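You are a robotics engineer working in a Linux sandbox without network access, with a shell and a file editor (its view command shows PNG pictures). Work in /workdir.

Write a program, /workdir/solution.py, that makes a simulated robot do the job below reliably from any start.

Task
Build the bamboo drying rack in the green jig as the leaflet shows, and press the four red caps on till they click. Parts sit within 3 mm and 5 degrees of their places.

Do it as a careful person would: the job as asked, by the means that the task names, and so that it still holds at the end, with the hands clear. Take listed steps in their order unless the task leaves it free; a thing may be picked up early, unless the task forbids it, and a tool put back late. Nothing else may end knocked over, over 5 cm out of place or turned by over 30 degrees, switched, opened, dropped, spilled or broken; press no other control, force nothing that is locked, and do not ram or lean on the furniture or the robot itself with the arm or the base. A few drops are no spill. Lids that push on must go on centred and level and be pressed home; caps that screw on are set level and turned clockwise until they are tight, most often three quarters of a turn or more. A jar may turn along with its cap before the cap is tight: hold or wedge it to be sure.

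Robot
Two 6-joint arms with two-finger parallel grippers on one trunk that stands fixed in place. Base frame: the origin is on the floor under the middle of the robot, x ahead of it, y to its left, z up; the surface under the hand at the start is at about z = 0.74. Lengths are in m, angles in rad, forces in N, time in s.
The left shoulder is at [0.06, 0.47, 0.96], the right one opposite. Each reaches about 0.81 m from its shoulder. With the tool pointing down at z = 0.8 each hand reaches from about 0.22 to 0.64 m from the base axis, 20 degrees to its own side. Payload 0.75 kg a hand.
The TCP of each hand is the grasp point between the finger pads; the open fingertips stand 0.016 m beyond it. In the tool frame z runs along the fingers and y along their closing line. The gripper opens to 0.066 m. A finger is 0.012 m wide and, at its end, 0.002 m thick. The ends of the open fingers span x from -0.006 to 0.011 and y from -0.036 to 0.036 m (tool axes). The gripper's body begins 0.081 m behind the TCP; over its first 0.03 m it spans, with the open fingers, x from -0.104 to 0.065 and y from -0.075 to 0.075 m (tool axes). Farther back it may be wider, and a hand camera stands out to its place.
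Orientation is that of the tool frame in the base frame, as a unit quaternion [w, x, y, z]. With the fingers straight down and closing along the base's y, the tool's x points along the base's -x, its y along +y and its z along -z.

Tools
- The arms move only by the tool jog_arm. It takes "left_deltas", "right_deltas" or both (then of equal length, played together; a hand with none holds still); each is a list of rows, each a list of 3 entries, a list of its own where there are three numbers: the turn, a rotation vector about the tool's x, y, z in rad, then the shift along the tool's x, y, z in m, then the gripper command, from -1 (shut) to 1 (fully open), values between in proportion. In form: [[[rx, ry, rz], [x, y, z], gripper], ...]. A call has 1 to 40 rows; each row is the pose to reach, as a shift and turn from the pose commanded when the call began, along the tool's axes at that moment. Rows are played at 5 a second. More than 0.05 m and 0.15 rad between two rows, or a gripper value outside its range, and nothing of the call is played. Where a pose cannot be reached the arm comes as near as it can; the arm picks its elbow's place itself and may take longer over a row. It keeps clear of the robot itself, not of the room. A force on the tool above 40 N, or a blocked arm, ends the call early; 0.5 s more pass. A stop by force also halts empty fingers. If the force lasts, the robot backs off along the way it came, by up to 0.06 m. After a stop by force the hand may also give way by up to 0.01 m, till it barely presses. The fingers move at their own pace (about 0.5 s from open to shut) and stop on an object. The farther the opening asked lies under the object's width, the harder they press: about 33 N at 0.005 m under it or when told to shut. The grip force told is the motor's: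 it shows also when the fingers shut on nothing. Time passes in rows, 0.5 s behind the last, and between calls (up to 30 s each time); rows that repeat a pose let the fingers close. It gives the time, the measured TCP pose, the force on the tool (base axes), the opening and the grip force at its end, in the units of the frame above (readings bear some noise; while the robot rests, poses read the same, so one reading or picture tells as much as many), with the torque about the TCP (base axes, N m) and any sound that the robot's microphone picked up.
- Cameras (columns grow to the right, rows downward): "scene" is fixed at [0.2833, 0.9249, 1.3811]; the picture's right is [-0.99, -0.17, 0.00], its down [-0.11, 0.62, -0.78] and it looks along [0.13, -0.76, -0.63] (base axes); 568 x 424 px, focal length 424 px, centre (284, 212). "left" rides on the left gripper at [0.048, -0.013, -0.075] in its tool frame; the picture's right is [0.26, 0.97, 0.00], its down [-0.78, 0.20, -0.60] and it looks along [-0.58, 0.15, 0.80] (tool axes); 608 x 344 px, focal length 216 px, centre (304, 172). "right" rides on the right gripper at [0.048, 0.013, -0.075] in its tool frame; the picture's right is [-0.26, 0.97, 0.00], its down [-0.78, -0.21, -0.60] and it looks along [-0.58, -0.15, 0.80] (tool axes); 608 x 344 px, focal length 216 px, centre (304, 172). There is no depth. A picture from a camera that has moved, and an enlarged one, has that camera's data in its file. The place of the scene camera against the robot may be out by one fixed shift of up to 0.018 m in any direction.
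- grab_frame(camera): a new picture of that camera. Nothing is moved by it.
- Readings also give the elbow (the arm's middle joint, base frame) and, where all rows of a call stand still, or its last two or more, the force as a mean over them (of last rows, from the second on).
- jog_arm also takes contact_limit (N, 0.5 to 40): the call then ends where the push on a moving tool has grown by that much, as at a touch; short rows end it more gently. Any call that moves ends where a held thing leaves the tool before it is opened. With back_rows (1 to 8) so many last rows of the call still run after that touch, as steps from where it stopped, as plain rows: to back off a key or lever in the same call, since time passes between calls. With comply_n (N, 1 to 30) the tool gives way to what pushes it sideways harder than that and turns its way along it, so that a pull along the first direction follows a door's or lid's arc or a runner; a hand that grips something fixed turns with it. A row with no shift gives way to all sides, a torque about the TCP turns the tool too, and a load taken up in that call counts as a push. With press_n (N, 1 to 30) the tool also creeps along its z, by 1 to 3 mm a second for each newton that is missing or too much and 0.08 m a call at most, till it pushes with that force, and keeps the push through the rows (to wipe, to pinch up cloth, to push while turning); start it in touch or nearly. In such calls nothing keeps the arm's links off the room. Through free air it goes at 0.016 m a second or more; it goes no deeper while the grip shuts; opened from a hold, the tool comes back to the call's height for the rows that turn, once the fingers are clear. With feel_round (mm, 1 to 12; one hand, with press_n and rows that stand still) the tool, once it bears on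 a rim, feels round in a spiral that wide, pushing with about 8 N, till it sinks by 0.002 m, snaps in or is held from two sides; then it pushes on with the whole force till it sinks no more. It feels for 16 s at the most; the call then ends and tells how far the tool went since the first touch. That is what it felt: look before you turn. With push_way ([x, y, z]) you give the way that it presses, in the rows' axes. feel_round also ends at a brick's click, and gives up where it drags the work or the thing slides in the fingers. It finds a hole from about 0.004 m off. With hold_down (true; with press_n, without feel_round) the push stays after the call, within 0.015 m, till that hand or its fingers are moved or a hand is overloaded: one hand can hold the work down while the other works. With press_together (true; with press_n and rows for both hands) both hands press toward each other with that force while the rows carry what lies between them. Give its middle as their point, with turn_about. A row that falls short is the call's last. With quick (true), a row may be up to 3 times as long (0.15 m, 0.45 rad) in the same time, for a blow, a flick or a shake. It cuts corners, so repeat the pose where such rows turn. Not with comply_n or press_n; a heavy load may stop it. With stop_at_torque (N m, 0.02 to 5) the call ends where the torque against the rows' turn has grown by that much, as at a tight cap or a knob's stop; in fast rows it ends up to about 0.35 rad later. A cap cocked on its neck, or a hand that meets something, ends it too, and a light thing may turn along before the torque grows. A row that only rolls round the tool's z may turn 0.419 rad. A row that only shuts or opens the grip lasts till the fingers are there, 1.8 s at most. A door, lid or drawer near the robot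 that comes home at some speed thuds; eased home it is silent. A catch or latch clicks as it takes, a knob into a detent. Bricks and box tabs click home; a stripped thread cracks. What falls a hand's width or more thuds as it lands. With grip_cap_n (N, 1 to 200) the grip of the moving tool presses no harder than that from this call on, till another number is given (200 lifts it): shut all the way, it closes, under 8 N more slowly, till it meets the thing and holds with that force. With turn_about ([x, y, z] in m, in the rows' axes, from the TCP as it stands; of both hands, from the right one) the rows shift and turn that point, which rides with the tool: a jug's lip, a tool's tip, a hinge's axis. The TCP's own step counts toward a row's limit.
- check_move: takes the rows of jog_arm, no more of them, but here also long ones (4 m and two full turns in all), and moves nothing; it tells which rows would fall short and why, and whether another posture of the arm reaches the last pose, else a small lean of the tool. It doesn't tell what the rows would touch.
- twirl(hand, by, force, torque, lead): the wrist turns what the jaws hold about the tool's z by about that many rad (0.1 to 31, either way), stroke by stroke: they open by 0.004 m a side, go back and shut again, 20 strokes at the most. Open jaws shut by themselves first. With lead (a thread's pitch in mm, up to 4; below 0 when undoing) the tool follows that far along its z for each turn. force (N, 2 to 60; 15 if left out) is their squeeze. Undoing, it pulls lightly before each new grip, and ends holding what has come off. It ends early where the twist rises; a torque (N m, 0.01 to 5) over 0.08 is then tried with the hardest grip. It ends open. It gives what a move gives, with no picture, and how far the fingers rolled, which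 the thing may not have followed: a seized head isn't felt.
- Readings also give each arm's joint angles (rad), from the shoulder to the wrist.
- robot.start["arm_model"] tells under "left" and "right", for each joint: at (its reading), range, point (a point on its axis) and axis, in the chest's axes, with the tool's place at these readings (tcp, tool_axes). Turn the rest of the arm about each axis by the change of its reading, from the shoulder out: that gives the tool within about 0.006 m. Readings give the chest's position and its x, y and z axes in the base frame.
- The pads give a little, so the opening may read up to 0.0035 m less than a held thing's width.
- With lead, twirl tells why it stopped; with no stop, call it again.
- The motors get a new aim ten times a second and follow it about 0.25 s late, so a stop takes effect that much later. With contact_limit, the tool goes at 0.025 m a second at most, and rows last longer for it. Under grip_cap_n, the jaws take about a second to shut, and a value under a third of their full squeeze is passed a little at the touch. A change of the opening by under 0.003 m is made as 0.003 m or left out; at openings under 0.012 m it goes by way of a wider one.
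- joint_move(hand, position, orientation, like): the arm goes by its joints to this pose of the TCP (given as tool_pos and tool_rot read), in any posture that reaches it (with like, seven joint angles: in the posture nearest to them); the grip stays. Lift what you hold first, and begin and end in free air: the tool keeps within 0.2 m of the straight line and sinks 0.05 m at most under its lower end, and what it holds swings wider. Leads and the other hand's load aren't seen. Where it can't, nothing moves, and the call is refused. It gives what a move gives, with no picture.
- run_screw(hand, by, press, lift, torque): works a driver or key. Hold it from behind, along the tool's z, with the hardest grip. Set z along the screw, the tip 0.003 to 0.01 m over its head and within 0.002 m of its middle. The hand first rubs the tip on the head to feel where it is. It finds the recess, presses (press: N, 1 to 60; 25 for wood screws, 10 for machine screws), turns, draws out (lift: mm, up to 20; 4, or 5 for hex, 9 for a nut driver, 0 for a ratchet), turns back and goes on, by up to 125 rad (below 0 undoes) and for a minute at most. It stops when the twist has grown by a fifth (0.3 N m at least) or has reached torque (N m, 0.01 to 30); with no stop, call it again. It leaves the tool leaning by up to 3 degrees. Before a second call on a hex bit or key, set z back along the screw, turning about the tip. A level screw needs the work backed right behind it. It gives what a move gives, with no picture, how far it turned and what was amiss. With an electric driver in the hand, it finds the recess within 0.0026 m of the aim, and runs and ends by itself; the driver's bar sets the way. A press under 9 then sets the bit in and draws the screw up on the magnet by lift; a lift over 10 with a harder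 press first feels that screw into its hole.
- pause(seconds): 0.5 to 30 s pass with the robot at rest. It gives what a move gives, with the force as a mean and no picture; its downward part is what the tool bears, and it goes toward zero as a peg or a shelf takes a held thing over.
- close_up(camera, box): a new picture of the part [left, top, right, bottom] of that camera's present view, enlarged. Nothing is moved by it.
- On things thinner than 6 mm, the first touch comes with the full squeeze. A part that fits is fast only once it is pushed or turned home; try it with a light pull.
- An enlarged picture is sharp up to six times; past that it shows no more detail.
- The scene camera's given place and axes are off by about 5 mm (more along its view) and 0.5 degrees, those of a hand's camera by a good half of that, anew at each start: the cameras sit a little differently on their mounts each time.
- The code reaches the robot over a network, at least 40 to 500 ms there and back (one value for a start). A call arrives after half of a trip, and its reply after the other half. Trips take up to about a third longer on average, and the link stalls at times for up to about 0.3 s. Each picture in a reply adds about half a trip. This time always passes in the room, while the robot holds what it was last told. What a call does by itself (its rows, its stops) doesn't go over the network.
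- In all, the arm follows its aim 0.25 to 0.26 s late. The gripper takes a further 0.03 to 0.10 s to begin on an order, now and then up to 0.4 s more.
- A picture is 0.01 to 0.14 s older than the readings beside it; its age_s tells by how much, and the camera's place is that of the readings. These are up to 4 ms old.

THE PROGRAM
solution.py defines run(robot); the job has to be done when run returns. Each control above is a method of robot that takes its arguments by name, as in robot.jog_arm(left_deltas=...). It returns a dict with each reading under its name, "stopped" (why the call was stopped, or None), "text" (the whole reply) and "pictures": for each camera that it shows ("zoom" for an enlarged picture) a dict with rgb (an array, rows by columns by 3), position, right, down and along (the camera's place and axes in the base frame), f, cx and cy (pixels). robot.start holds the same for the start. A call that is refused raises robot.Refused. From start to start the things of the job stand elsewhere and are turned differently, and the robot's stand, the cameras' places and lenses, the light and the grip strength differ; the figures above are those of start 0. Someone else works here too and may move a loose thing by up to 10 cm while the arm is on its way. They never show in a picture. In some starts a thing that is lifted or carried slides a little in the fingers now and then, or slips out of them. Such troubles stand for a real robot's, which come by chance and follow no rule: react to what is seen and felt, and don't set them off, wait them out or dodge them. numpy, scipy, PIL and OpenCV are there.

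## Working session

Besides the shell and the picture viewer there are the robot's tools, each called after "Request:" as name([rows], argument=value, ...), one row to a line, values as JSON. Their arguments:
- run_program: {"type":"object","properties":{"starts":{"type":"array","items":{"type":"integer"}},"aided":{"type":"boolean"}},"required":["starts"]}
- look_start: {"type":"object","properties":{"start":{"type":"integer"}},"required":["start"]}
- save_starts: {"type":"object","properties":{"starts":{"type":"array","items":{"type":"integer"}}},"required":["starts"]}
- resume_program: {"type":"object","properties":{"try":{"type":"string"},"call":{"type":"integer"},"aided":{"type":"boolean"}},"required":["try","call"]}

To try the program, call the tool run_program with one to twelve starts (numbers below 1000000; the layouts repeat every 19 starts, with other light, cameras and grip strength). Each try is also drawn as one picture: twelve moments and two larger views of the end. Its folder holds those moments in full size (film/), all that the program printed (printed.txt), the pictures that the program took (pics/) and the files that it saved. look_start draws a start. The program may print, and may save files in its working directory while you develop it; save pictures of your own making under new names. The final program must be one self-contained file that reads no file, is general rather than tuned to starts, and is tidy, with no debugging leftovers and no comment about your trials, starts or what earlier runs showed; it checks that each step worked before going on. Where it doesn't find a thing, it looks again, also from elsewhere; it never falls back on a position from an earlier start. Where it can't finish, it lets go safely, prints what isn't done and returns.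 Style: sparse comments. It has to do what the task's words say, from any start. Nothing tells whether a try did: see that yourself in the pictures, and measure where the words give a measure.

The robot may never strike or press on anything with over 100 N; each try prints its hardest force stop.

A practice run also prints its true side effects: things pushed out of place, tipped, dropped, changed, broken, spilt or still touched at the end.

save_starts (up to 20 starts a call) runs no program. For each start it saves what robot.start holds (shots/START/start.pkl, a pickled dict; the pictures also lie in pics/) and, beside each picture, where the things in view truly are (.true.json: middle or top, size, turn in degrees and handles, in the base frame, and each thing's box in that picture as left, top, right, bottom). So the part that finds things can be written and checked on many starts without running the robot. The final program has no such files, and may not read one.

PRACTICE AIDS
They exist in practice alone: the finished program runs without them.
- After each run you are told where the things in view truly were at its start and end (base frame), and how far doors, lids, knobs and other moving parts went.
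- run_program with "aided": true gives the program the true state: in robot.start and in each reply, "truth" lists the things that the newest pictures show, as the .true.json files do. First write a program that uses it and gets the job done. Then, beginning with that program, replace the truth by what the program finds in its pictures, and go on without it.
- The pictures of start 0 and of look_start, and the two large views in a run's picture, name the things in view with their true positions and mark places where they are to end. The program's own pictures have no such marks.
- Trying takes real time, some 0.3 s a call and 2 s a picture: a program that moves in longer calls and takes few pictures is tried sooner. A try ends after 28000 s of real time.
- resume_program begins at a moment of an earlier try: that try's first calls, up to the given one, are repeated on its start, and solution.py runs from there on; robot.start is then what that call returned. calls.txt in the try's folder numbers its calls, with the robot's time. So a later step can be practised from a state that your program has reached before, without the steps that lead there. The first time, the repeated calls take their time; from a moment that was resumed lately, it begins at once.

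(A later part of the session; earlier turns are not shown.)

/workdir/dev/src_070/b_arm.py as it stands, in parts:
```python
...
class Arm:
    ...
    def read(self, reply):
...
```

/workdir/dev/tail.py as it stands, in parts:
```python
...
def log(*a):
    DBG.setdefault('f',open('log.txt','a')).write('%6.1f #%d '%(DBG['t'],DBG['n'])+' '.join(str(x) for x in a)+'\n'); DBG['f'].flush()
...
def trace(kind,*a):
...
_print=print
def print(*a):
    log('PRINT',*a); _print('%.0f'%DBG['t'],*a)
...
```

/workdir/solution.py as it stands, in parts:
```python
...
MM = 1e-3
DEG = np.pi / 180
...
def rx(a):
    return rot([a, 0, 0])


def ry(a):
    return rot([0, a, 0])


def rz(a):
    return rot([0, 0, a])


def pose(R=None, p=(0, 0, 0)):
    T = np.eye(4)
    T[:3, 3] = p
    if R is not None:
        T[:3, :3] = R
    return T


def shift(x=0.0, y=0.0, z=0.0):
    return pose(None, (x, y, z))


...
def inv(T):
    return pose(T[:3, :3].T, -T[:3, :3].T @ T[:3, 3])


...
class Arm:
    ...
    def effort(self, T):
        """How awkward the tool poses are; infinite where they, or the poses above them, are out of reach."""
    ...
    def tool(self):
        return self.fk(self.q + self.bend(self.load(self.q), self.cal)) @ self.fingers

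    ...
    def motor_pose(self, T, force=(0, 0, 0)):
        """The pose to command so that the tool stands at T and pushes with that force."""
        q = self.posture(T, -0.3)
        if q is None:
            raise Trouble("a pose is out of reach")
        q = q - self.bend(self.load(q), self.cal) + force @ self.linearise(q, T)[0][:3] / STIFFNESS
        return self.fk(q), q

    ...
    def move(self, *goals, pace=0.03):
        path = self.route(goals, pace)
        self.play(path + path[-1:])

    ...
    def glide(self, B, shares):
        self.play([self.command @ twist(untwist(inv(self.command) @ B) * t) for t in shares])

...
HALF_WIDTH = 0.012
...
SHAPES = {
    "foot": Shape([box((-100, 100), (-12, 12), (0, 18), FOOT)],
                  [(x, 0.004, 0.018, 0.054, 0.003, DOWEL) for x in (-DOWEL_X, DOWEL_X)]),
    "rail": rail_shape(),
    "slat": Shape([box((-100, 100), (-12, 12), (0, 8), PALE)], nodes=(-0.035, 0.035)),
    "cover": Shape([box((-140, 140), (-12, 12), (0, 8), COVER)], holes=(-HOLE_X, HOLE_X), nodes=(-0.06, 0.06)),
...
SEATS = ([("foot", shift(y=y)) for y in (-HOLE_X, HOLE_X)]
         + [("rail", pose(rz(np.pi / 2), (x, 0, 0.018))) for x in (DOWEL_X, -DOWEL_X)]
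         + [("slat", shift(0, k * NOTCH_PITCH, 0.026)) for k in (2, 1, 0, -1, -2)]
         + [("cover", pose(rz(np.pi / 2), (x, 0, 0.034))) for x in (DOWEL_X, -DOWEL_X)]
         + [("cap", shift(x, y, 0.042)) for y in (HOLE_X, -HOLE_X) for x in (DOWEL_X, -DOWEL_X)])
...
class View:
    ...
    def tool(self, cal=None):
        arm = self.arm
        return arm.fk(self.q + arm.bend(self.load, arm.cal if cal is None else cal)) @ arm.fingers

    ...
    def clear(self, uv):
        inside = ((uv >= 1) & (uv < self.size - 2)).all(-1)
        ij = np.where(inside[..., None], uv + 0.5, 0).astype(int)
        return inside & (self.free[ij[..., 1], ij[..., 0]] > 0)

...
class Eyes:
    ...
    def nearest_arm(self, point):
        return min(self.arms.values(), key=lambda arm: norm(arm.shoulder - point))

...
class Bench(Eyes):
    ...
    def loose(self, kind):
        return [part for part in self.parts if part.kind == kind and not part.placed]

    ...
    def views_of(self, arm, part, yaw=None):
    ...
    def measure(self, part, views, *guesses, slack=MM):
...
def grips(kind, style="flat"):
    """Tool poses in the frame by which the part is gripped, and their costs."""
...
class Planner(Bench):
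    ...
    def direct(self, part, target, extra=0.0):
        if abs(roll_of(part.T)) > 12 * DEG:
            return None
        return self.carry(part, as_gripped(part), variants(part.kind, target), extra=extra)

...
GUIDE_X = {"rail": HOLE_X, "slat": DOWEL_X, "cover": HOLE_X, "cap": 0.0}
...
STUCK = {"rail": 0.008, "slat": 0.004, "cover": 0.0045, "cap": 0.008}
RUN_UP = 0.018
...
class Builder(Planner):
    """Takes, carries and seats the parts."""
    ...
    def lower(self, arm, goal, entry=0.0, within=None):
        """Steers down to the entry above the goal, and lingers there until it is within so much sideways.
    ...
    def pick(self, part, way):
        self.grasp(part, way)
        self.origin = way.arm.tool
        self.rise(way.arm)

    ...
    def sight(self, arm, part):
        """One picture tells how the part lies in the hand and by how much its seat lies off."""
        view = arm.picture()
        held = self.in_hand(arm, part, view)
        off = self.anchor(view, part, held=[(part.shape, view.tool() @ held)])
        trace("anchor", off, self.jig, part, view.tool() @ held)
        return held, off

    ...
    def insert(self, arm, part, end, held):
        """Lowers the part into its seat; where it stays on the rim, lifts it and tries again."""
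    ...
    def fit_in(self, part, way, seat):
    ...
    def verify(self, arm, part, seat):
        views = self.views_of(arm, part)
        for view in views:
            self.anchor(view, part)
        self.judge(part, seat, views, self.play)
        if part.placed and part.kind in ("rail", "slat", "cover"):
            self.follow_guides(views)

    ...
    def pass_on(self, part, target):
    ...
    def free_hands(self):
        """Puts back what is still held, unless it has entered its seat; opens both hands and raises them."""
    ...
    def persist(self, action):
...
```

```bash
cd /workdir && python - <<'E'
import glob,re
rows=[]
for f in sorted(glob.glob('runs/0[567]*_start*/log.txt')):
    if int(f.split('/')[1][:3])<50: continue
    L=open(f).read().splitlines()
    for i,l in enumerate(L):
        if 'seated foot' in l:
            sl=[x for x in L[max(0,i-8):i] if ' slide ' in x][-4:]
            way=[x for x in L[:i] if 'WAY direct foot' in x][-1]
            ver=next((x for x in L[i:] if 'VERIFY foot' in x or 'PRINT' in x),'')
            g=lambda s:[float(v) for v in re.findall(r'-?\d+\.\d*',s.split('slide')[1])]
            ok='True' in ver
            m=re.search(r'(left|right) cost \S+ lean (\d+) at \[(.*?)\] open.*-> \[(.*?)\] yaw (\S+)',way)
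            rows.append((f.split('/')[1],ok,m.groups(),[g(s) for s in sl],ver))
print(len(rows),sum(r[1] for r in rows))
for r in rows:
    if not r[1]:
        s=r[3]; print(r[0],r[2][:2],r[2][2].split()[0],r[2][3].split()[:2],r[2][4],'s1',s[0][:3],s[0][5],'s2',s[1][:3],s[1][5],s[1][-1],'s4',s[3][:3],s[3][5],re.sub(r'.*VERIFY foot False','',r[4])[:60])
import pickle; pickle.dump(rows,open('/tmp/feet.pkl','wb'))
print('--- ok with same seat')
for r in rows:
    e=[float(x) for x in r[2][3].split()]
    if r[1] and abs(e[1]-194)<8 and abs(e[0]-410)<8:
        s=r[3]; print(r[0],r[2][:2],r[2][2].split()[0],r[2][4],'s1',s[0][:3],s[0][5],'s2',s[1][:3],s[1][5],s[1][-1],'s4',s[3][:3],s[3][5])
E
```

```text
147 123
052_start1116 ('left', '30') -6. ['415.8', '-5.7'] 0.2 s1 [2.4, -1.5, -1.6] 0.5 s2 [1.7, -0.6, 0.7] 0.9 2.0 s4 [0.6, 2.0, 3.7] 2.2  [-0.1  0.4  5.4] yaw 2.2 roll -0.7 pitch 0.1
054_start2004 ('left', '30') -3.4 ['410.8', '-4.7'] 0.1 s1 [2.2, -1.9, -1.3] 0.5 s2 [0.9, -1.1, 0.9] 0.9 3.4 s4 [-0.0, 0.8, 4.2] 1.5  [1.3 0.9 5.2] yaw 2.0 roll -0.2 pitch 0.1
058_start2014 ('left', '20') -48.9 ['364.9', '283.9'] 179.5 s1 [-3.1, -1.8, 0.4] -0.1 s2 [-0.4, -2.2, -0.0] -0.5 9.7 s4 [0.1, -0.6, 0.7] -0.6  [-2.6 -0.5  2.8] yaw 179.9 roll 0.5 pitch 1.7
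058_start2017 ('left', '30') -3.4 ['415.', '-2.4'] 0.4 s1 [3.1, -1.5, -0.5] 0.9 s2 [2.5, 0.4, 2.0] 2.0 1.1 s4 [1.8, 2.1, 3.9] 2.3  [0.3 2.9 5.5] yaw 3.1 roll -0.7 pitch 0.0
063_start2010 ('left', '5') 1.9 ['415.7', '184.9'] -0.9 s1 [-2.7, -1.2, 0.8] -1.0 s2 [0.2, -1.0, 1.9] -1.8 8.4 s4 [6.3, 5.4, 4.8] -0.8  [4.2 5.3 5.6] yaw -0.7 roll -0.8 pitch 0.3
063_start2010 ('left', '0') 3. ['415.7', '184.9'] -0.9 s1 [-3.9, -1.6, -0.2] -0.9 s2 [0.2, -0.7, 0.5] -2.2 10.6 s4 [2.0, 2.0, 3.3] -1.8  [1.3 1.6 5.5] yaw -1.7 roll 0.0 pitch 0.1
063_start3002 ('left', '20') -48.9 ['365.5', '283.5'] 179.3 s1 [-2.2, -3.3, 0.7] -0.3 s2 [-0.7, -3.7, 0.8] -1.1 9.3 s4 [2.6, -0.1, 3.9] -0.5  [ 2.1 -0.3  3.7] yaw 179.9 roll -0.1 pitch -0.4
063_start3004 ('left', '10') -0.9 ['407.5', '93.9'] -179.9 s1 [-4.0, -2.2, 0.5] -0.6 s2 [0.1, -1.0, 1.3] -1.6 2.8 s4 [6.7, 6.2, 3.7] 0.4  [ 2.   4.4 -1.3] yaw -179.9 roll -0.2 pitch 0.1
063_start3005 ('left', '30') -3.4 ['412.9', '-4.6'] 0.1 s1 [3.0, -2.3, -0.5] 0.5 s2 [2.1, -1.4, 1.6] 0.9 3.3 s4 [0.7, 0.6, 2.8] 1.6  [0.  1.3 4.4] yaw 1.5 roll 0.7 pitch 1.9
066_start5026 ('left', '0') -3. ['412.7', '287.8'] 179.6 s1 [-3.7, -1.8, 0.1] -0.4 s2 [2.2, -0.6, 1.6] -1.3 6.4 s4 [2.9, 1.6, 2.4] -0.7  [-0.4  1.4  2. ] yaw 179.6 roll -14.4 pitch 0.2
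070_start5035 ('left', '20') -48.9 ['364.6', '285.1'] 179.5 s1 [-3.8, -2.9, -0.1] -0.4 s2 [-3.6, -2.8, 0.4] -1.1 13.0 s4 [-2.1, 0.9, 1.0] -0.0  [-3.4  0.3  3.4] yaw -180.0 roll 0.4 pitch 1.9
070_start5037 ('left', '10') -0.9 ['407.7', '93.9'] -179.9 s1 [-1.2, -1.9, 1.5] -0.5 s2 [0.1, -1.2, 2.0] -1.6 4.3 s4 [2.2, 1.5, 4.6] -1.0  [0.9 1.9 5.7] yaw 178.8 roll 0.1 pitch -0.1
070_start5050 ('left', '5') 1.9 ['415.7', '183.9'] -1.1 s1 [-4.5, -2.3, 1.0] -0.6 s2 [-0.1, -2.1, 2.2] -1.6 7.8 s4 [1.6, 0.7, 3.8] -1.0  [0.4 1.3 3. ] yaw -0.5 roll 14.5 pitch -0.1
070_start5050 ('left', '0') 3. ['415.7', '183.9'] -1.1 s1 [-3.3, -2.0, 0.7] -0.6 s2 [-0.3, -1.4, 1.6] -1.7 8.1 s4 [3.6, 3.8, 4.7] -0.9  [2.5 4.2 5.6] yaw -1.3 roll -0.6 pitch 0.2
070_start5050 ('left', '0') 3. ['415.7', '183.9'] -1.1 s1 [-4.1, -2.2, -0.1] -0.6 s2 [-0.3, -1.5, 1.5] -1.8 7.2 s4 [5.1, 5.1, 4.7] -0.8  [3.7 5.7 5.4] yaw -1.0 roll -0.3 pitch 0.0
070_start5050 ('left', '0') 3. ['415.7', '183.9'] -1.1 s1 [-2.4, -2.2, 0.5] -0.7 s2 [-0.7, -1.5, 1.4] -2.1 7.7 s4 [0.9, 1.6, 4.4] -1.7  [2.3 1.6 5.5] yaw -1.5 roll -0.3 pitch 0.1
070_start5050 ('left', '0') 3. ['415.7', '183.9'] -1.1 s1 [-3.0, -1.8, 1.4] -0.7 s2 [-0.9, -1.9, 1.6] -1.5 8.9 s4 [0.8, 0.7, 2.9] -1.0  [0.1 1.4 3.7] yaw -1.1 roll 0.7 pitch -1.9
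070_start5052 ('left', '0') -3. ['411.5', '195.6'] 179.7 s1 [-3.9, -2.1, -0.1] -1.0 s2 [-0.5, -2.0, 1.0] -1.4 10.7 s4 [0.8, 0.5, 3.1] -1.0  [0.3 1.3 3.8] yaw 179.4 roll -14.5 pitch -0.1
070_start5052 ('left', '0') -3. ['411.5', '195.6'] 179.7 s1 [-3.1, -2.0, 0.1] -1.0 s2 [-1.5, -2.2, 1.3] -1.3 9.8 s4 [-0.3, 0.7, 3.3] -1.1  [0.2 1.  3.6] yaw 179.6 roll -14.1 pitch -0.1
070_start5052 ('left', '0') -3. ['411.5', '195.6'] 179.7 s1 [-4.2, -1.8, 0.6] -1.0 s2 [-1.3, -1.8, 1.6] -1.6 11.8 s4 [0.2, 0.8, 3.5] -1.1  [0.1 1.  3.8] yaw 179.6 roll -14.1 pitch -0.1
070_start5052 ('left', '0') -3. ['411.5', '195.6'] 179.7 s1 [-2.8, -2.0, 0.8] -0.9 s2 [-1.5, -1.9, 1.4] -1.4 11.5 s4 [0.0, 0.8, 3.3] -1.2  [0.2 1.1 3.7] yaw 179.5 roll -14.1 pitch -0.1
070_start5052 ('left', '0') -3. ['411.5', '195.6'] 179.7 s1 [-2.2, -1.9, 0.5] -0.7 s2 [-0.9, -2.0, 1.7] -1.3 10.9 s4 [0.2, 0.8, 3.4] -0.9  [0.3 0.9 3.8] yaw 179.8 roll -14.0 pitch -0.2
070_start5052 ('left', '0') -3. ['411.5', '195.6'] 179.7 s1 [-2.6, -2.0, 0.6] -0.9 s2 [-1.0, -2.1, 1.0] -1.5 12.1 s4 [0.3, 0.4, 3.0] -1.0  [0.3 0.9 3.6] yaw 179.7 roll -14.0 pitch -0.2
070_start5053 ('left', '15') 0.2 ['455.', '44.7'] -179.6 s1 [2.6, -1.5, -1.1] 0.4 s2 [2.0, -0.2, 1.5] 0.9 1.1 s4 [0.6, 1.8, 2.6] 1.2  [-0.2  1.5  2.9] yaw -179.5 roll -14.5 pitch 0.1
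--- ok with same seat
052_start1072 ('left', '10') -2.1 0.0 s1 [2.6, -1.6, -0.7] 0.4 s2 [1.7, -1.4, 2.5] 0.1 -0.9 s4 [0.4, 0.6, 2.3] -0.2
052_start1119 ('left', '0') 0. 179.7 s1 [1.4, -2.1, -1.5] 0.1 s2 [-0.2, -1.3, 2.3] 0.0 -0.2 s4 [-1.1, 0.6, 3.5] 0.2
053_start1072 ('left', '10') 0.9 0.2 s1 [-4.1, -2.1, 0.0] -0.5 s2 [1.5, -2.0, 2.0] -0.2 1.9 s4 [1.4, 0.3, 0.5] -0.1
053_start1119 ('left', '0') -3. 179.7 s1 [-3.0, -1.7, 1.2] -0.6 s2 [-1.5, -1.7, 2.0] -1.4 11.7 s4 [0.0, 0.2, 3.9] -0.8
053_start137 ('left', '5') -1.9 179.9 s1 [-2.1, -1.6, 1.0] -0.8 s2 [0.4, -1.5, 2.2] -1.4 10.2 s4 [1.8, 0.6, 3.7] -1.0
054_start2003 ('left', '10') 0.9 0.5 s1 [1.7, -2.0, -1.2] 0.3 s2 [0.8, -1.6, 2.3] 0.0 -0.8 s4 [-0.4, 0.5, 0.2] 0.1
058_start2012 ('left', '0') -3. 179.8 s1 [-1.7, -1.7, 0.9] -1.0 s2 [-0.5, -1.8, 2.2] -1.1 12.4 s4 [0.6, 0.3, 4.0] -1.0
058_start2018 ('left', '5') -1.9 -179.9 s1 [-4.2, -2.0, -0.1] -0.5 s2 [-1.5, -2.3, 0.4] -0.6 5.0 s4 [-0.2, 0.3, -0.4] -0.3
061_start2018 ('left', '5') -1.9 -179.9 s1 [-3.4, -2.1, 0.4] -0.6 s2 [-0.3, -1.7, 1.9] -1.6 10.6 s4 [1.2, 0.5, 3.8] -1.1
063_start2018 ('left', '5') -1.9 -179.9 s1 [-4.4, -2.6, -0.2] -0.4 s2 [-0.5, -3.0, 0.7] -0.8 5.2 s4 [0.7, -0.4, 0.4] -0.4
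063_start3000 ('left', '0') -3. 179.8 s1 [-3.5, -2.3, 0.2] -0.6 s2 [-2.2, -2.9, 0.2] -0.7 9.5 s4 [-0.7, -0.2, 2.2] -0.4
070_start5039 ('left', '5') -1.9 -179.8 s1 [-3.3, -2.0, -0.4] 0.0 s2 [1.9, -2.2, 1.1] -0.0 5.4 s4 [2.1, 0.2, 0.1] 0.0
070_start5043 ('left', '10') 0.9 0.3 s1 [-2.6, -1.9, 1.0] -0.5 s2 [0.8, -1.8, 2.4] -1.1 11.1 s4 [2.3, 0.5, 4.1] -0.8
```

```bash
cd /workdir && sed -n '1,240p' dev/src/b_arm.py | sed -n '20,240p'
```

```text
    def __init__(self, robot, hand):
        start = robot.start
        model = start["arm_model"][hand]
        chest = pose(np.array(start["chest axes"]).T, start["chest position"])
        self.robot, self.hand = robot, hand
        self.side = 1 if hand == "left" else -1
        self.q0 = np.array(model["at"])[JOINTS]
        self.limits = np.clip(np.array(model["range"])[JOINTS], USED[:, :1], USED[:, 1:])
        self.points = apply(chest, np.array(model["point"])[JOINTS])
        self.axes = unit(np.array(model["axis"])[JOINTS] @ chest[:3, :3].T)
        self.tool0 = pose(square(chest[:3, :3] @ np.array(model["tool_axes"]).T), apply(chest, model["tcp"]))
        self.shoulder = self.points[1]
        self.wrist = apply(inv(self.tool0), self.points[4])
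        self.span = norm(self.points[2] - self.points[1]) + norm(self.points[4] - self.points[2])
        self.mount = inv(self.tool0) @ camera_pose(start["pictures"][hand])
        self.cal = CAL_MEAN.copy()
        self.fingers = np.eye(4)
        self.opening = OPEN
        self.heard = ""
        self.tint = np.ones(3)
        self.trail = np.zeros(6)
        self.read(start)
        self.command = self.home = self.fk(self.q)

    def chain(self, q):
        T, points, axes = np.eye(4), [], []
        for point, axis, angle in zip(self.points, self.axes, q - self.q0):
            points.append(T[:3, :3] @ point + T[:3, 3])
            axes.append(T[:3, :3] @ axis)
            R = rot(axis * angle)
            T = T @ pose(R, point - R @ point)
        return T @ self.tool0, np.array(points), np.array(axes)

    def fk(self, q):
        return self.chain(q)[0]

    def linearise(self, q, goal):
        T, points, axes = self.chain(q)
        J = np.vstack([np.cross(axes, T[:3, 3] - points).T, axes.T])
        return J, np.r_[goal[:3, 3] - T[:3, 3], rotvec(goal[:3, :3] @ T[:3, :3].T)]

    def solve(self, goal, q):
        for _ in range(30):
            J, e = self.linearise(q, goal)
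            if np.abs(e).max() < 1e-6:
                break
            step = np.linalg.solve(J.T @ J + 1e-6 * np.eye(6), J.T @ e)
            q = q + step * min(1, 0.4 / np.abs(step).max())
        return q, np.abs(e).max() < 1e-4

    def stretch(self, T):
        return norm(apply(T, self.wrist) - self.shoulder)

    def effort(self, T):
        """How awkward the tool poses are; infinite where they, or the poses above them, are out of reach."""
        out = T[..., :3, :3] @ self.wrist + T[..., :3, 3] - self.shoulder
        level = norm(out[..., :2], axis=-1)
        stretch = np.hypot(level, np.maximum(np.abs(out[..., 2]), np.abs(out[..., 2] + 0.08)))
        aside = np.abs(wrap(np.arctan2(-T[..., 1, 0], -T[..., 0, 0]) - np.arctan2(out[..., 1], out[..., 0])))
        forearm = np.arctan2(out[..., 2], level) - np.arccos(np.minimum(norm(out, axis=-1) / self.span, 1))
        bent = (T[..., :2, 2] * out[..., :2]).sum(-1) / level * np.sin(forearm) - T[..., 2, 2] * np.cos(forearm)
        cost = (np.maximum(stretch - 0.53, 0) / 0.045) ** 2 + (aside / 2.2) ** 4 + np.maximum(0.3 - bent, 0) / 0.1
        return np.where((stretch < self.span - 0.013) & (level > 0.21) & (aside < 2.8) & (bent > 0.05), cost, np.inf)

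    def posture(self, T, care=1.0):
        """Joint angles that keep that share of the margins, or None."""
        T = T @ inv(self.fingers)
        if not 0.2 < self.stretch(T) < self.span - 0.004 - 0.004 * care:
            return None
        w, w0 = apply(T, self.wrist) - self.shoulder, self.points[4] - self.shoulder
        swing = wrap(np.arctan2(w[1], w[0]) - np.arctan2(w0[1], w0[0]))
        q = self.q0.copy()
        q[0] += swing * self.axes[0, 2]
        q[5] = wrap(q[5] + (heading(T) - heading(self.tool0) - swing) * np.sign(self.axes[5, 2]))
        q, found = self.solve(T, q)
        q[5] = wrap(q[5])
        room = ((q - self.cal[:6])[:, None] - self.limits) * [1, -1]
        return q if found and (room > care * MARGINS).all() else None

    def raised(self, T, height):
        """The pose above T at that height, or as near to it as the arm reaches."""
        out = unit((T[:3, 3] - self.shoulder) * [1, 1, 0])
        for aside in (0, -0.01, 0.01, -0.02, 0.02, -0.04, 0.04):
            above = shift(*out[:2] * aside, height - T[2, 3]) @ T
            if self.posture(above) is not None:
                return above
        return T

    def load(self, q):
        """Rough gravity torque on the four joints that sag."""
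        T, points, axes = self.chain(q)
        torque = np.zeros(6)
        for at, weight, last in (((points[1] + points[2]) / 2, 7.8, 2), ((points[2] + points[4]) / 2, 6.9, 3),
                                 ((points[4] + T[:3, 3]) / 2, 8.8, 6)):
            torque[:last] += (axes * np.cross(at - points, [0, 0, -weight])).sum(1)[:last]
        return torque[1:5]

    def bend(self, load, cal):
        return cal[:6] + np.r_[0, cal[6:10] * load, 0]

    def lens(self, cal=None):
        return inv(self.fingers) @ self.mount @ twist((self.cal if cal is None else cal)[10:])

    @property
    def tool(self):
        return self.fk(self.q + self.bend(self.load(self.q), self.cal)) @ self.fingers

    @property
    def lag(self):
        """How far the tool stands above its command."""
        return self.fk(self.q)[2, 3] - self.command[2, 3]

    def read(self, reply):
        h = self.hand
        q = np.array(reply[h + "_joint angles"])[JOINTS]
        J, e = self.linearise(q, pose(quat_matrix(reply[h + "_tool_rot"]), reply[h + "_tool_pos"]))
        w = np.repeat([1e-4, 7e-4], 3) ** -2
        self.q = q + np.linalg.solve(J.T @ (J * w[:, None]) + np.eye(6) / 8e-4 ** 2, J.T @ (w * e))
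        self.gap = reply[h + "_finger_gap"]
        self.force = np.array(reply[h + "_wrist_force"])
        self.heard += " ".join(line for line in reply["text"].splitlines() if line.startswith(("sound", "heard")))

    def call(self, control, **arguments):
        try:
            return getattr(self.robot, control)(**arguments)
        except self.robot.Refused as refusal:
            raise Trouble(f"{control} was refused ({refusal})") from refusal

    def play(self, path):
        """Plays motor poses as rows."""
        for i in range(0, len(path), 40):
            grip = float(np.clip(2 * self.opening / OPEN - 1, -1, 1))
            steps = [untwist(inv(self.command) @ T).round(7) for T in path[i:i + 40]]
            rows = [[s[3:].tolist(), s[:3].tolist(), grip] for s in steps]
            reply = self.call("jog_arm", **{self.hand + "_deltas": rows})
            self.read(reply)
            trace("jog", self, reply)
            self.command = self.command @ twist(steps[-1])
            astray = norm(rotvec(self.command[:3, :3].T @ self.fk(self.q)[:3, :3])) > 0.3
            if reply["stopped"] or astray or "out of reach" in reply["text"]:
                trace("short", self, reply, path)
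                self.command = self.fk(self.q)
                raise Trouble(f"the {self.hand} arm stopped" if reply["stopped"] else "a pose is out of reach")
        trace("played", self, reply, path)

    def motor_pose(self, T, force=(0, 0, 0)):
        """The pose to command so that the tool stands at T and pushes with that force."""
        q = self.posture(T, -0.3)
        if q is None:
            raise Trouble("a pose is out of reach")
        q = q - self.bend(self.load(q), self.cal) + force @ self.linearise(q, T)[0][:3] / STIFFNESS
        return self.fk(q), q

    def between(self, A, B, spin, n):
        """Poses on the way: the wrist swings round the shoulder while the tool keeps its tilt and height."""
        a, b = apply(A, self.wrist) - self.shoulder, apply(B, self.wrist) - self.shoulder
        swing = wrap(np.arctan2(b[1], b[0]) - np.arctan2(a[1], a[0]))
        rest = rotvec(rz(-spin) @ B[:3, :3] @ A[:3, :3].T)
        most = max(norm(a), norm(b), self.span - 0.015)
        path = []
        for t in np.arange(1, n + 1) / n:
            R = rz(t * spin) @ rot(t * rest) @ A[:3, :3]
            out = rz(t * swing) @ (a + t * (rz(-swing) @ b - a))
            out[2] = A[2, 3] + t * (B[2, 3] - A[2, 3]) + R[2] @ self.wrist - self.shoulder[2]
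            out[:2] *= min(1, np.sqrt(most ** 2 - out[2] ** 2) / norm(out[:2]))
            path.append(pose(R, self.shoulder + out - R @ self.wrist))
        return path

    def route(self, goals, pace):
        path, A, qa = [], self.command, self.q
        for goal in goals:
            B, qb = self.motor_pose(goal)
            spin = (qb - qa)[[0, 5]] @ np.sign(self.axes[[0, 5], 2])
            spin += wrap(heading(B) - heading(A) - spin)
            rough = [A] + self.between(A, B, spin, 12)
            steps = np.array([untwist(inv(S) @ T) for S, T in zip(rough, rough[1:])])
            rows = max(norm(steps[:, :3], axis=1).max() / pace, norm(steps[:, 3:], axis=1).max() / min(0.125, 5 * pace))
            path += self.between(A, B, spin, int(12 * rows) + 1)
            A, qa = B, qb
        return path

    def move(self, *goals, pace=0.03):
        path = self.route(goals, pace)
        self.play(path + path[-1:])

    def nudge(self, step, turn=(0, 0, 0), rows=1):
        self.play([moved(self.command, np.r_[step, turn] * t) for t in np.arange(1, rows + 1) / rows])

    def friction(self):
        return FRICTION + [0, 0.0007 * self.load(self.q)[0], 0, 0, 0, 0]

    def note_trail(self, before):
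        """Learns, from a free step that began at these angles, how far the joints stand off their command."""
        step = self.q - before
        trail = self.solve(self.command, self.q)[0] - self.q - np.sign(step) * self.friction()
        self.trail += 0.7 * (trail - self.trail) * ((np.abs(step) > 7e-4) | (FRICTION == 0))

    def take_up(self, way=(0, 0, 0)):
        """Sheds all load and takes up the joints' friction, so that the tool sets off straight along the way."""
        turns = np.linalg.solve(self.linearise(self.q, self.command)[0], np.r_[way, 0, 0, 0])
        self.glide(self.fk(self.q + self.trail + np.sign(turns) * self.friction()), (0.5, 1, 1))

    def glide(self, B, shares):
        self.play([self.command @ twist(untwist(inv(self.command) @ B) * t) for t in shares])

    def yielding(self, force):
        """The shift and turn of the command that make the tool push with that force."""
        J = self.linearise(self.q, self.command)[0]
        return J @ (force @ J[:3] / STIFFNESS)

    def set_fingers(self, opening):
        self.opening = opening
        self.play([self.command] * 3)

    def picture(self, box=None):
        if box is None:
            reply = self.call("grab_frame", camera=self.hand)
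        else:
            reply = self.call("close_up", camera=self.hand, box=[int(v) for v in box])
        return View(next(iter(reply["pictures"].values())), self)
```

```bash
cd /workdir && cat > dev/test_foot.py <<'E'

# dev test: seat one foot over and over, by several sequences
SEQ={
'B':[(-2.5,-2.5,1.5,12,2.3,.7,0,0,0),(1.5,-1.5,.5,12,2.3,.7,3,0,1),(1.5,-1.5,.5,12,0,.7,3,0,2.5),(1,1,0,12,0,0,1,3.5,2),(.5,1.5,0,0,0,0,0,2.5,5),(0,0,0,0,0,0,0,0,4)],
'C':[(-2,-2.5,2,12,2.3,1,0,0,0),(1.5,-1.5,1,12,2.3,1,5,0,0),(1.5,-1.5,.5,12,0,1,4,0,2),(1,1,0,12,0,0,1,5,1),(.5,1.5,0,0,0,0,0,4,3),(0,0,0,0,0,0,0,0,4)],
}
VAR=['B']
def tipped(self,end,held,signs):
    corner=signs*[SHAPES["foot"].length/2,HALF_WIDTH,0]; sx,sy,_=signs
    return [end@shift(*corner+signs*np.array([x,y,z])*MM)@pose(rz(sx*sy*yaw*DEG)@ry(sx*pitch*DEG)@rx(-sy*roll*DEG))@shift(*-corner)@inv(held) for x,y,z,roll,pitch,yaw,*_ in SEQ[VAR[0]]]
old_slide,old_tipped=Builder.slide_in,Builder.tipped
GUIDE_X['foot']=0.075; STUCK['foot']=0.003
def slide_in(self,arm,part,end,held):
    if VAR[0]=='A': Builder.tipped=old_tipped; return old_slide(self,arm,part,end,held)
    if VAR[0]=='D': return self.insert(arm,part,end,held)
    Builder.tipped=tipped
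    corners=[np.array([1 if inv(held)[0,3]>0 else -1,side,1]) for side in (-1,1)]
    corner=min(corners,key=lambda signs:arm.effort(self.tipped(end,held,signs)[0]))
    arm.move(shift(z=0.006+RUN_UP)@self.tipped(end,held,corner)[0],pace=0.015)
    held,off=self.sight(arm,part)
    path=self.tipped(off@end,held,corner)
    self.lower(arm,path[0]); self.origin=None
    log('CORNER',end[:3,:3]@corner)
    for T,(*_,px,py,weight) in zip(path[1:],SEQ[VAR[0]][1:]):
        arm.glide(arm.motor_pose(T,end[:3,:3]@(corner*[px,py,-weight]))[0],(0.25,0.5,0.75,1,1))
        trace("slide",arm,T)
    return inv(off)@arm.tool@held
Builder.slide_in=slide_in
def foot_test(b):
    for a in (b.find_jig,b.calibrate,b.survey): b.persist(a)
    rng=np.random.default_rng(1); part=None; res=[]
    for i in range(TRIALS):
        seat=SEATS[i%2][1]; VAR[0]=ORDER[(i//2)%len(ORDER)]; target=b.jig@seat
        try:
            if part is None: part=min(b.loose('foot'),key=lambda p:norm(p.middle-b.jig[:3,3]))
            fresh=part.placed; part.seat=None; b.failed.clear(); b.dead_ends.clear()
            for _ in range(4):
                if not fresh: b.measure(part,b.views_of(b.nearest_arm(part.middle),part))
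                fresh=False
                way=b.direct(part,target,rng.uniform(0,2.5,len(grips('foot')[0]))*(i%4>1))
                if way: break
                b.pass_on(part,target)
            trace('way',part,way,'direct')
            b.pick(part,way); b.fit_in(part,way,seat); b.verify(way.arm,part,seat)
            log('RESULT',VAR[0],i%2,part.placed); res.append(VAR[0]+'-+'[part.placed])
        except Trouble as t:
            log('RESULT',VAR[0],i%2,'trouble',t); res.append(VAR[0]+'?'); b.free_hands(); b.persist(b.survey); part=None
    _print(' '.join(res))
TRIALS=18; ORDER='BCD'
Builder.build=foot_test
E
cat dev/src/*.py dev/tail.py dev/test_foot.py > solution.py && python -m py_compile solution.py
```

```text
(no output)
```

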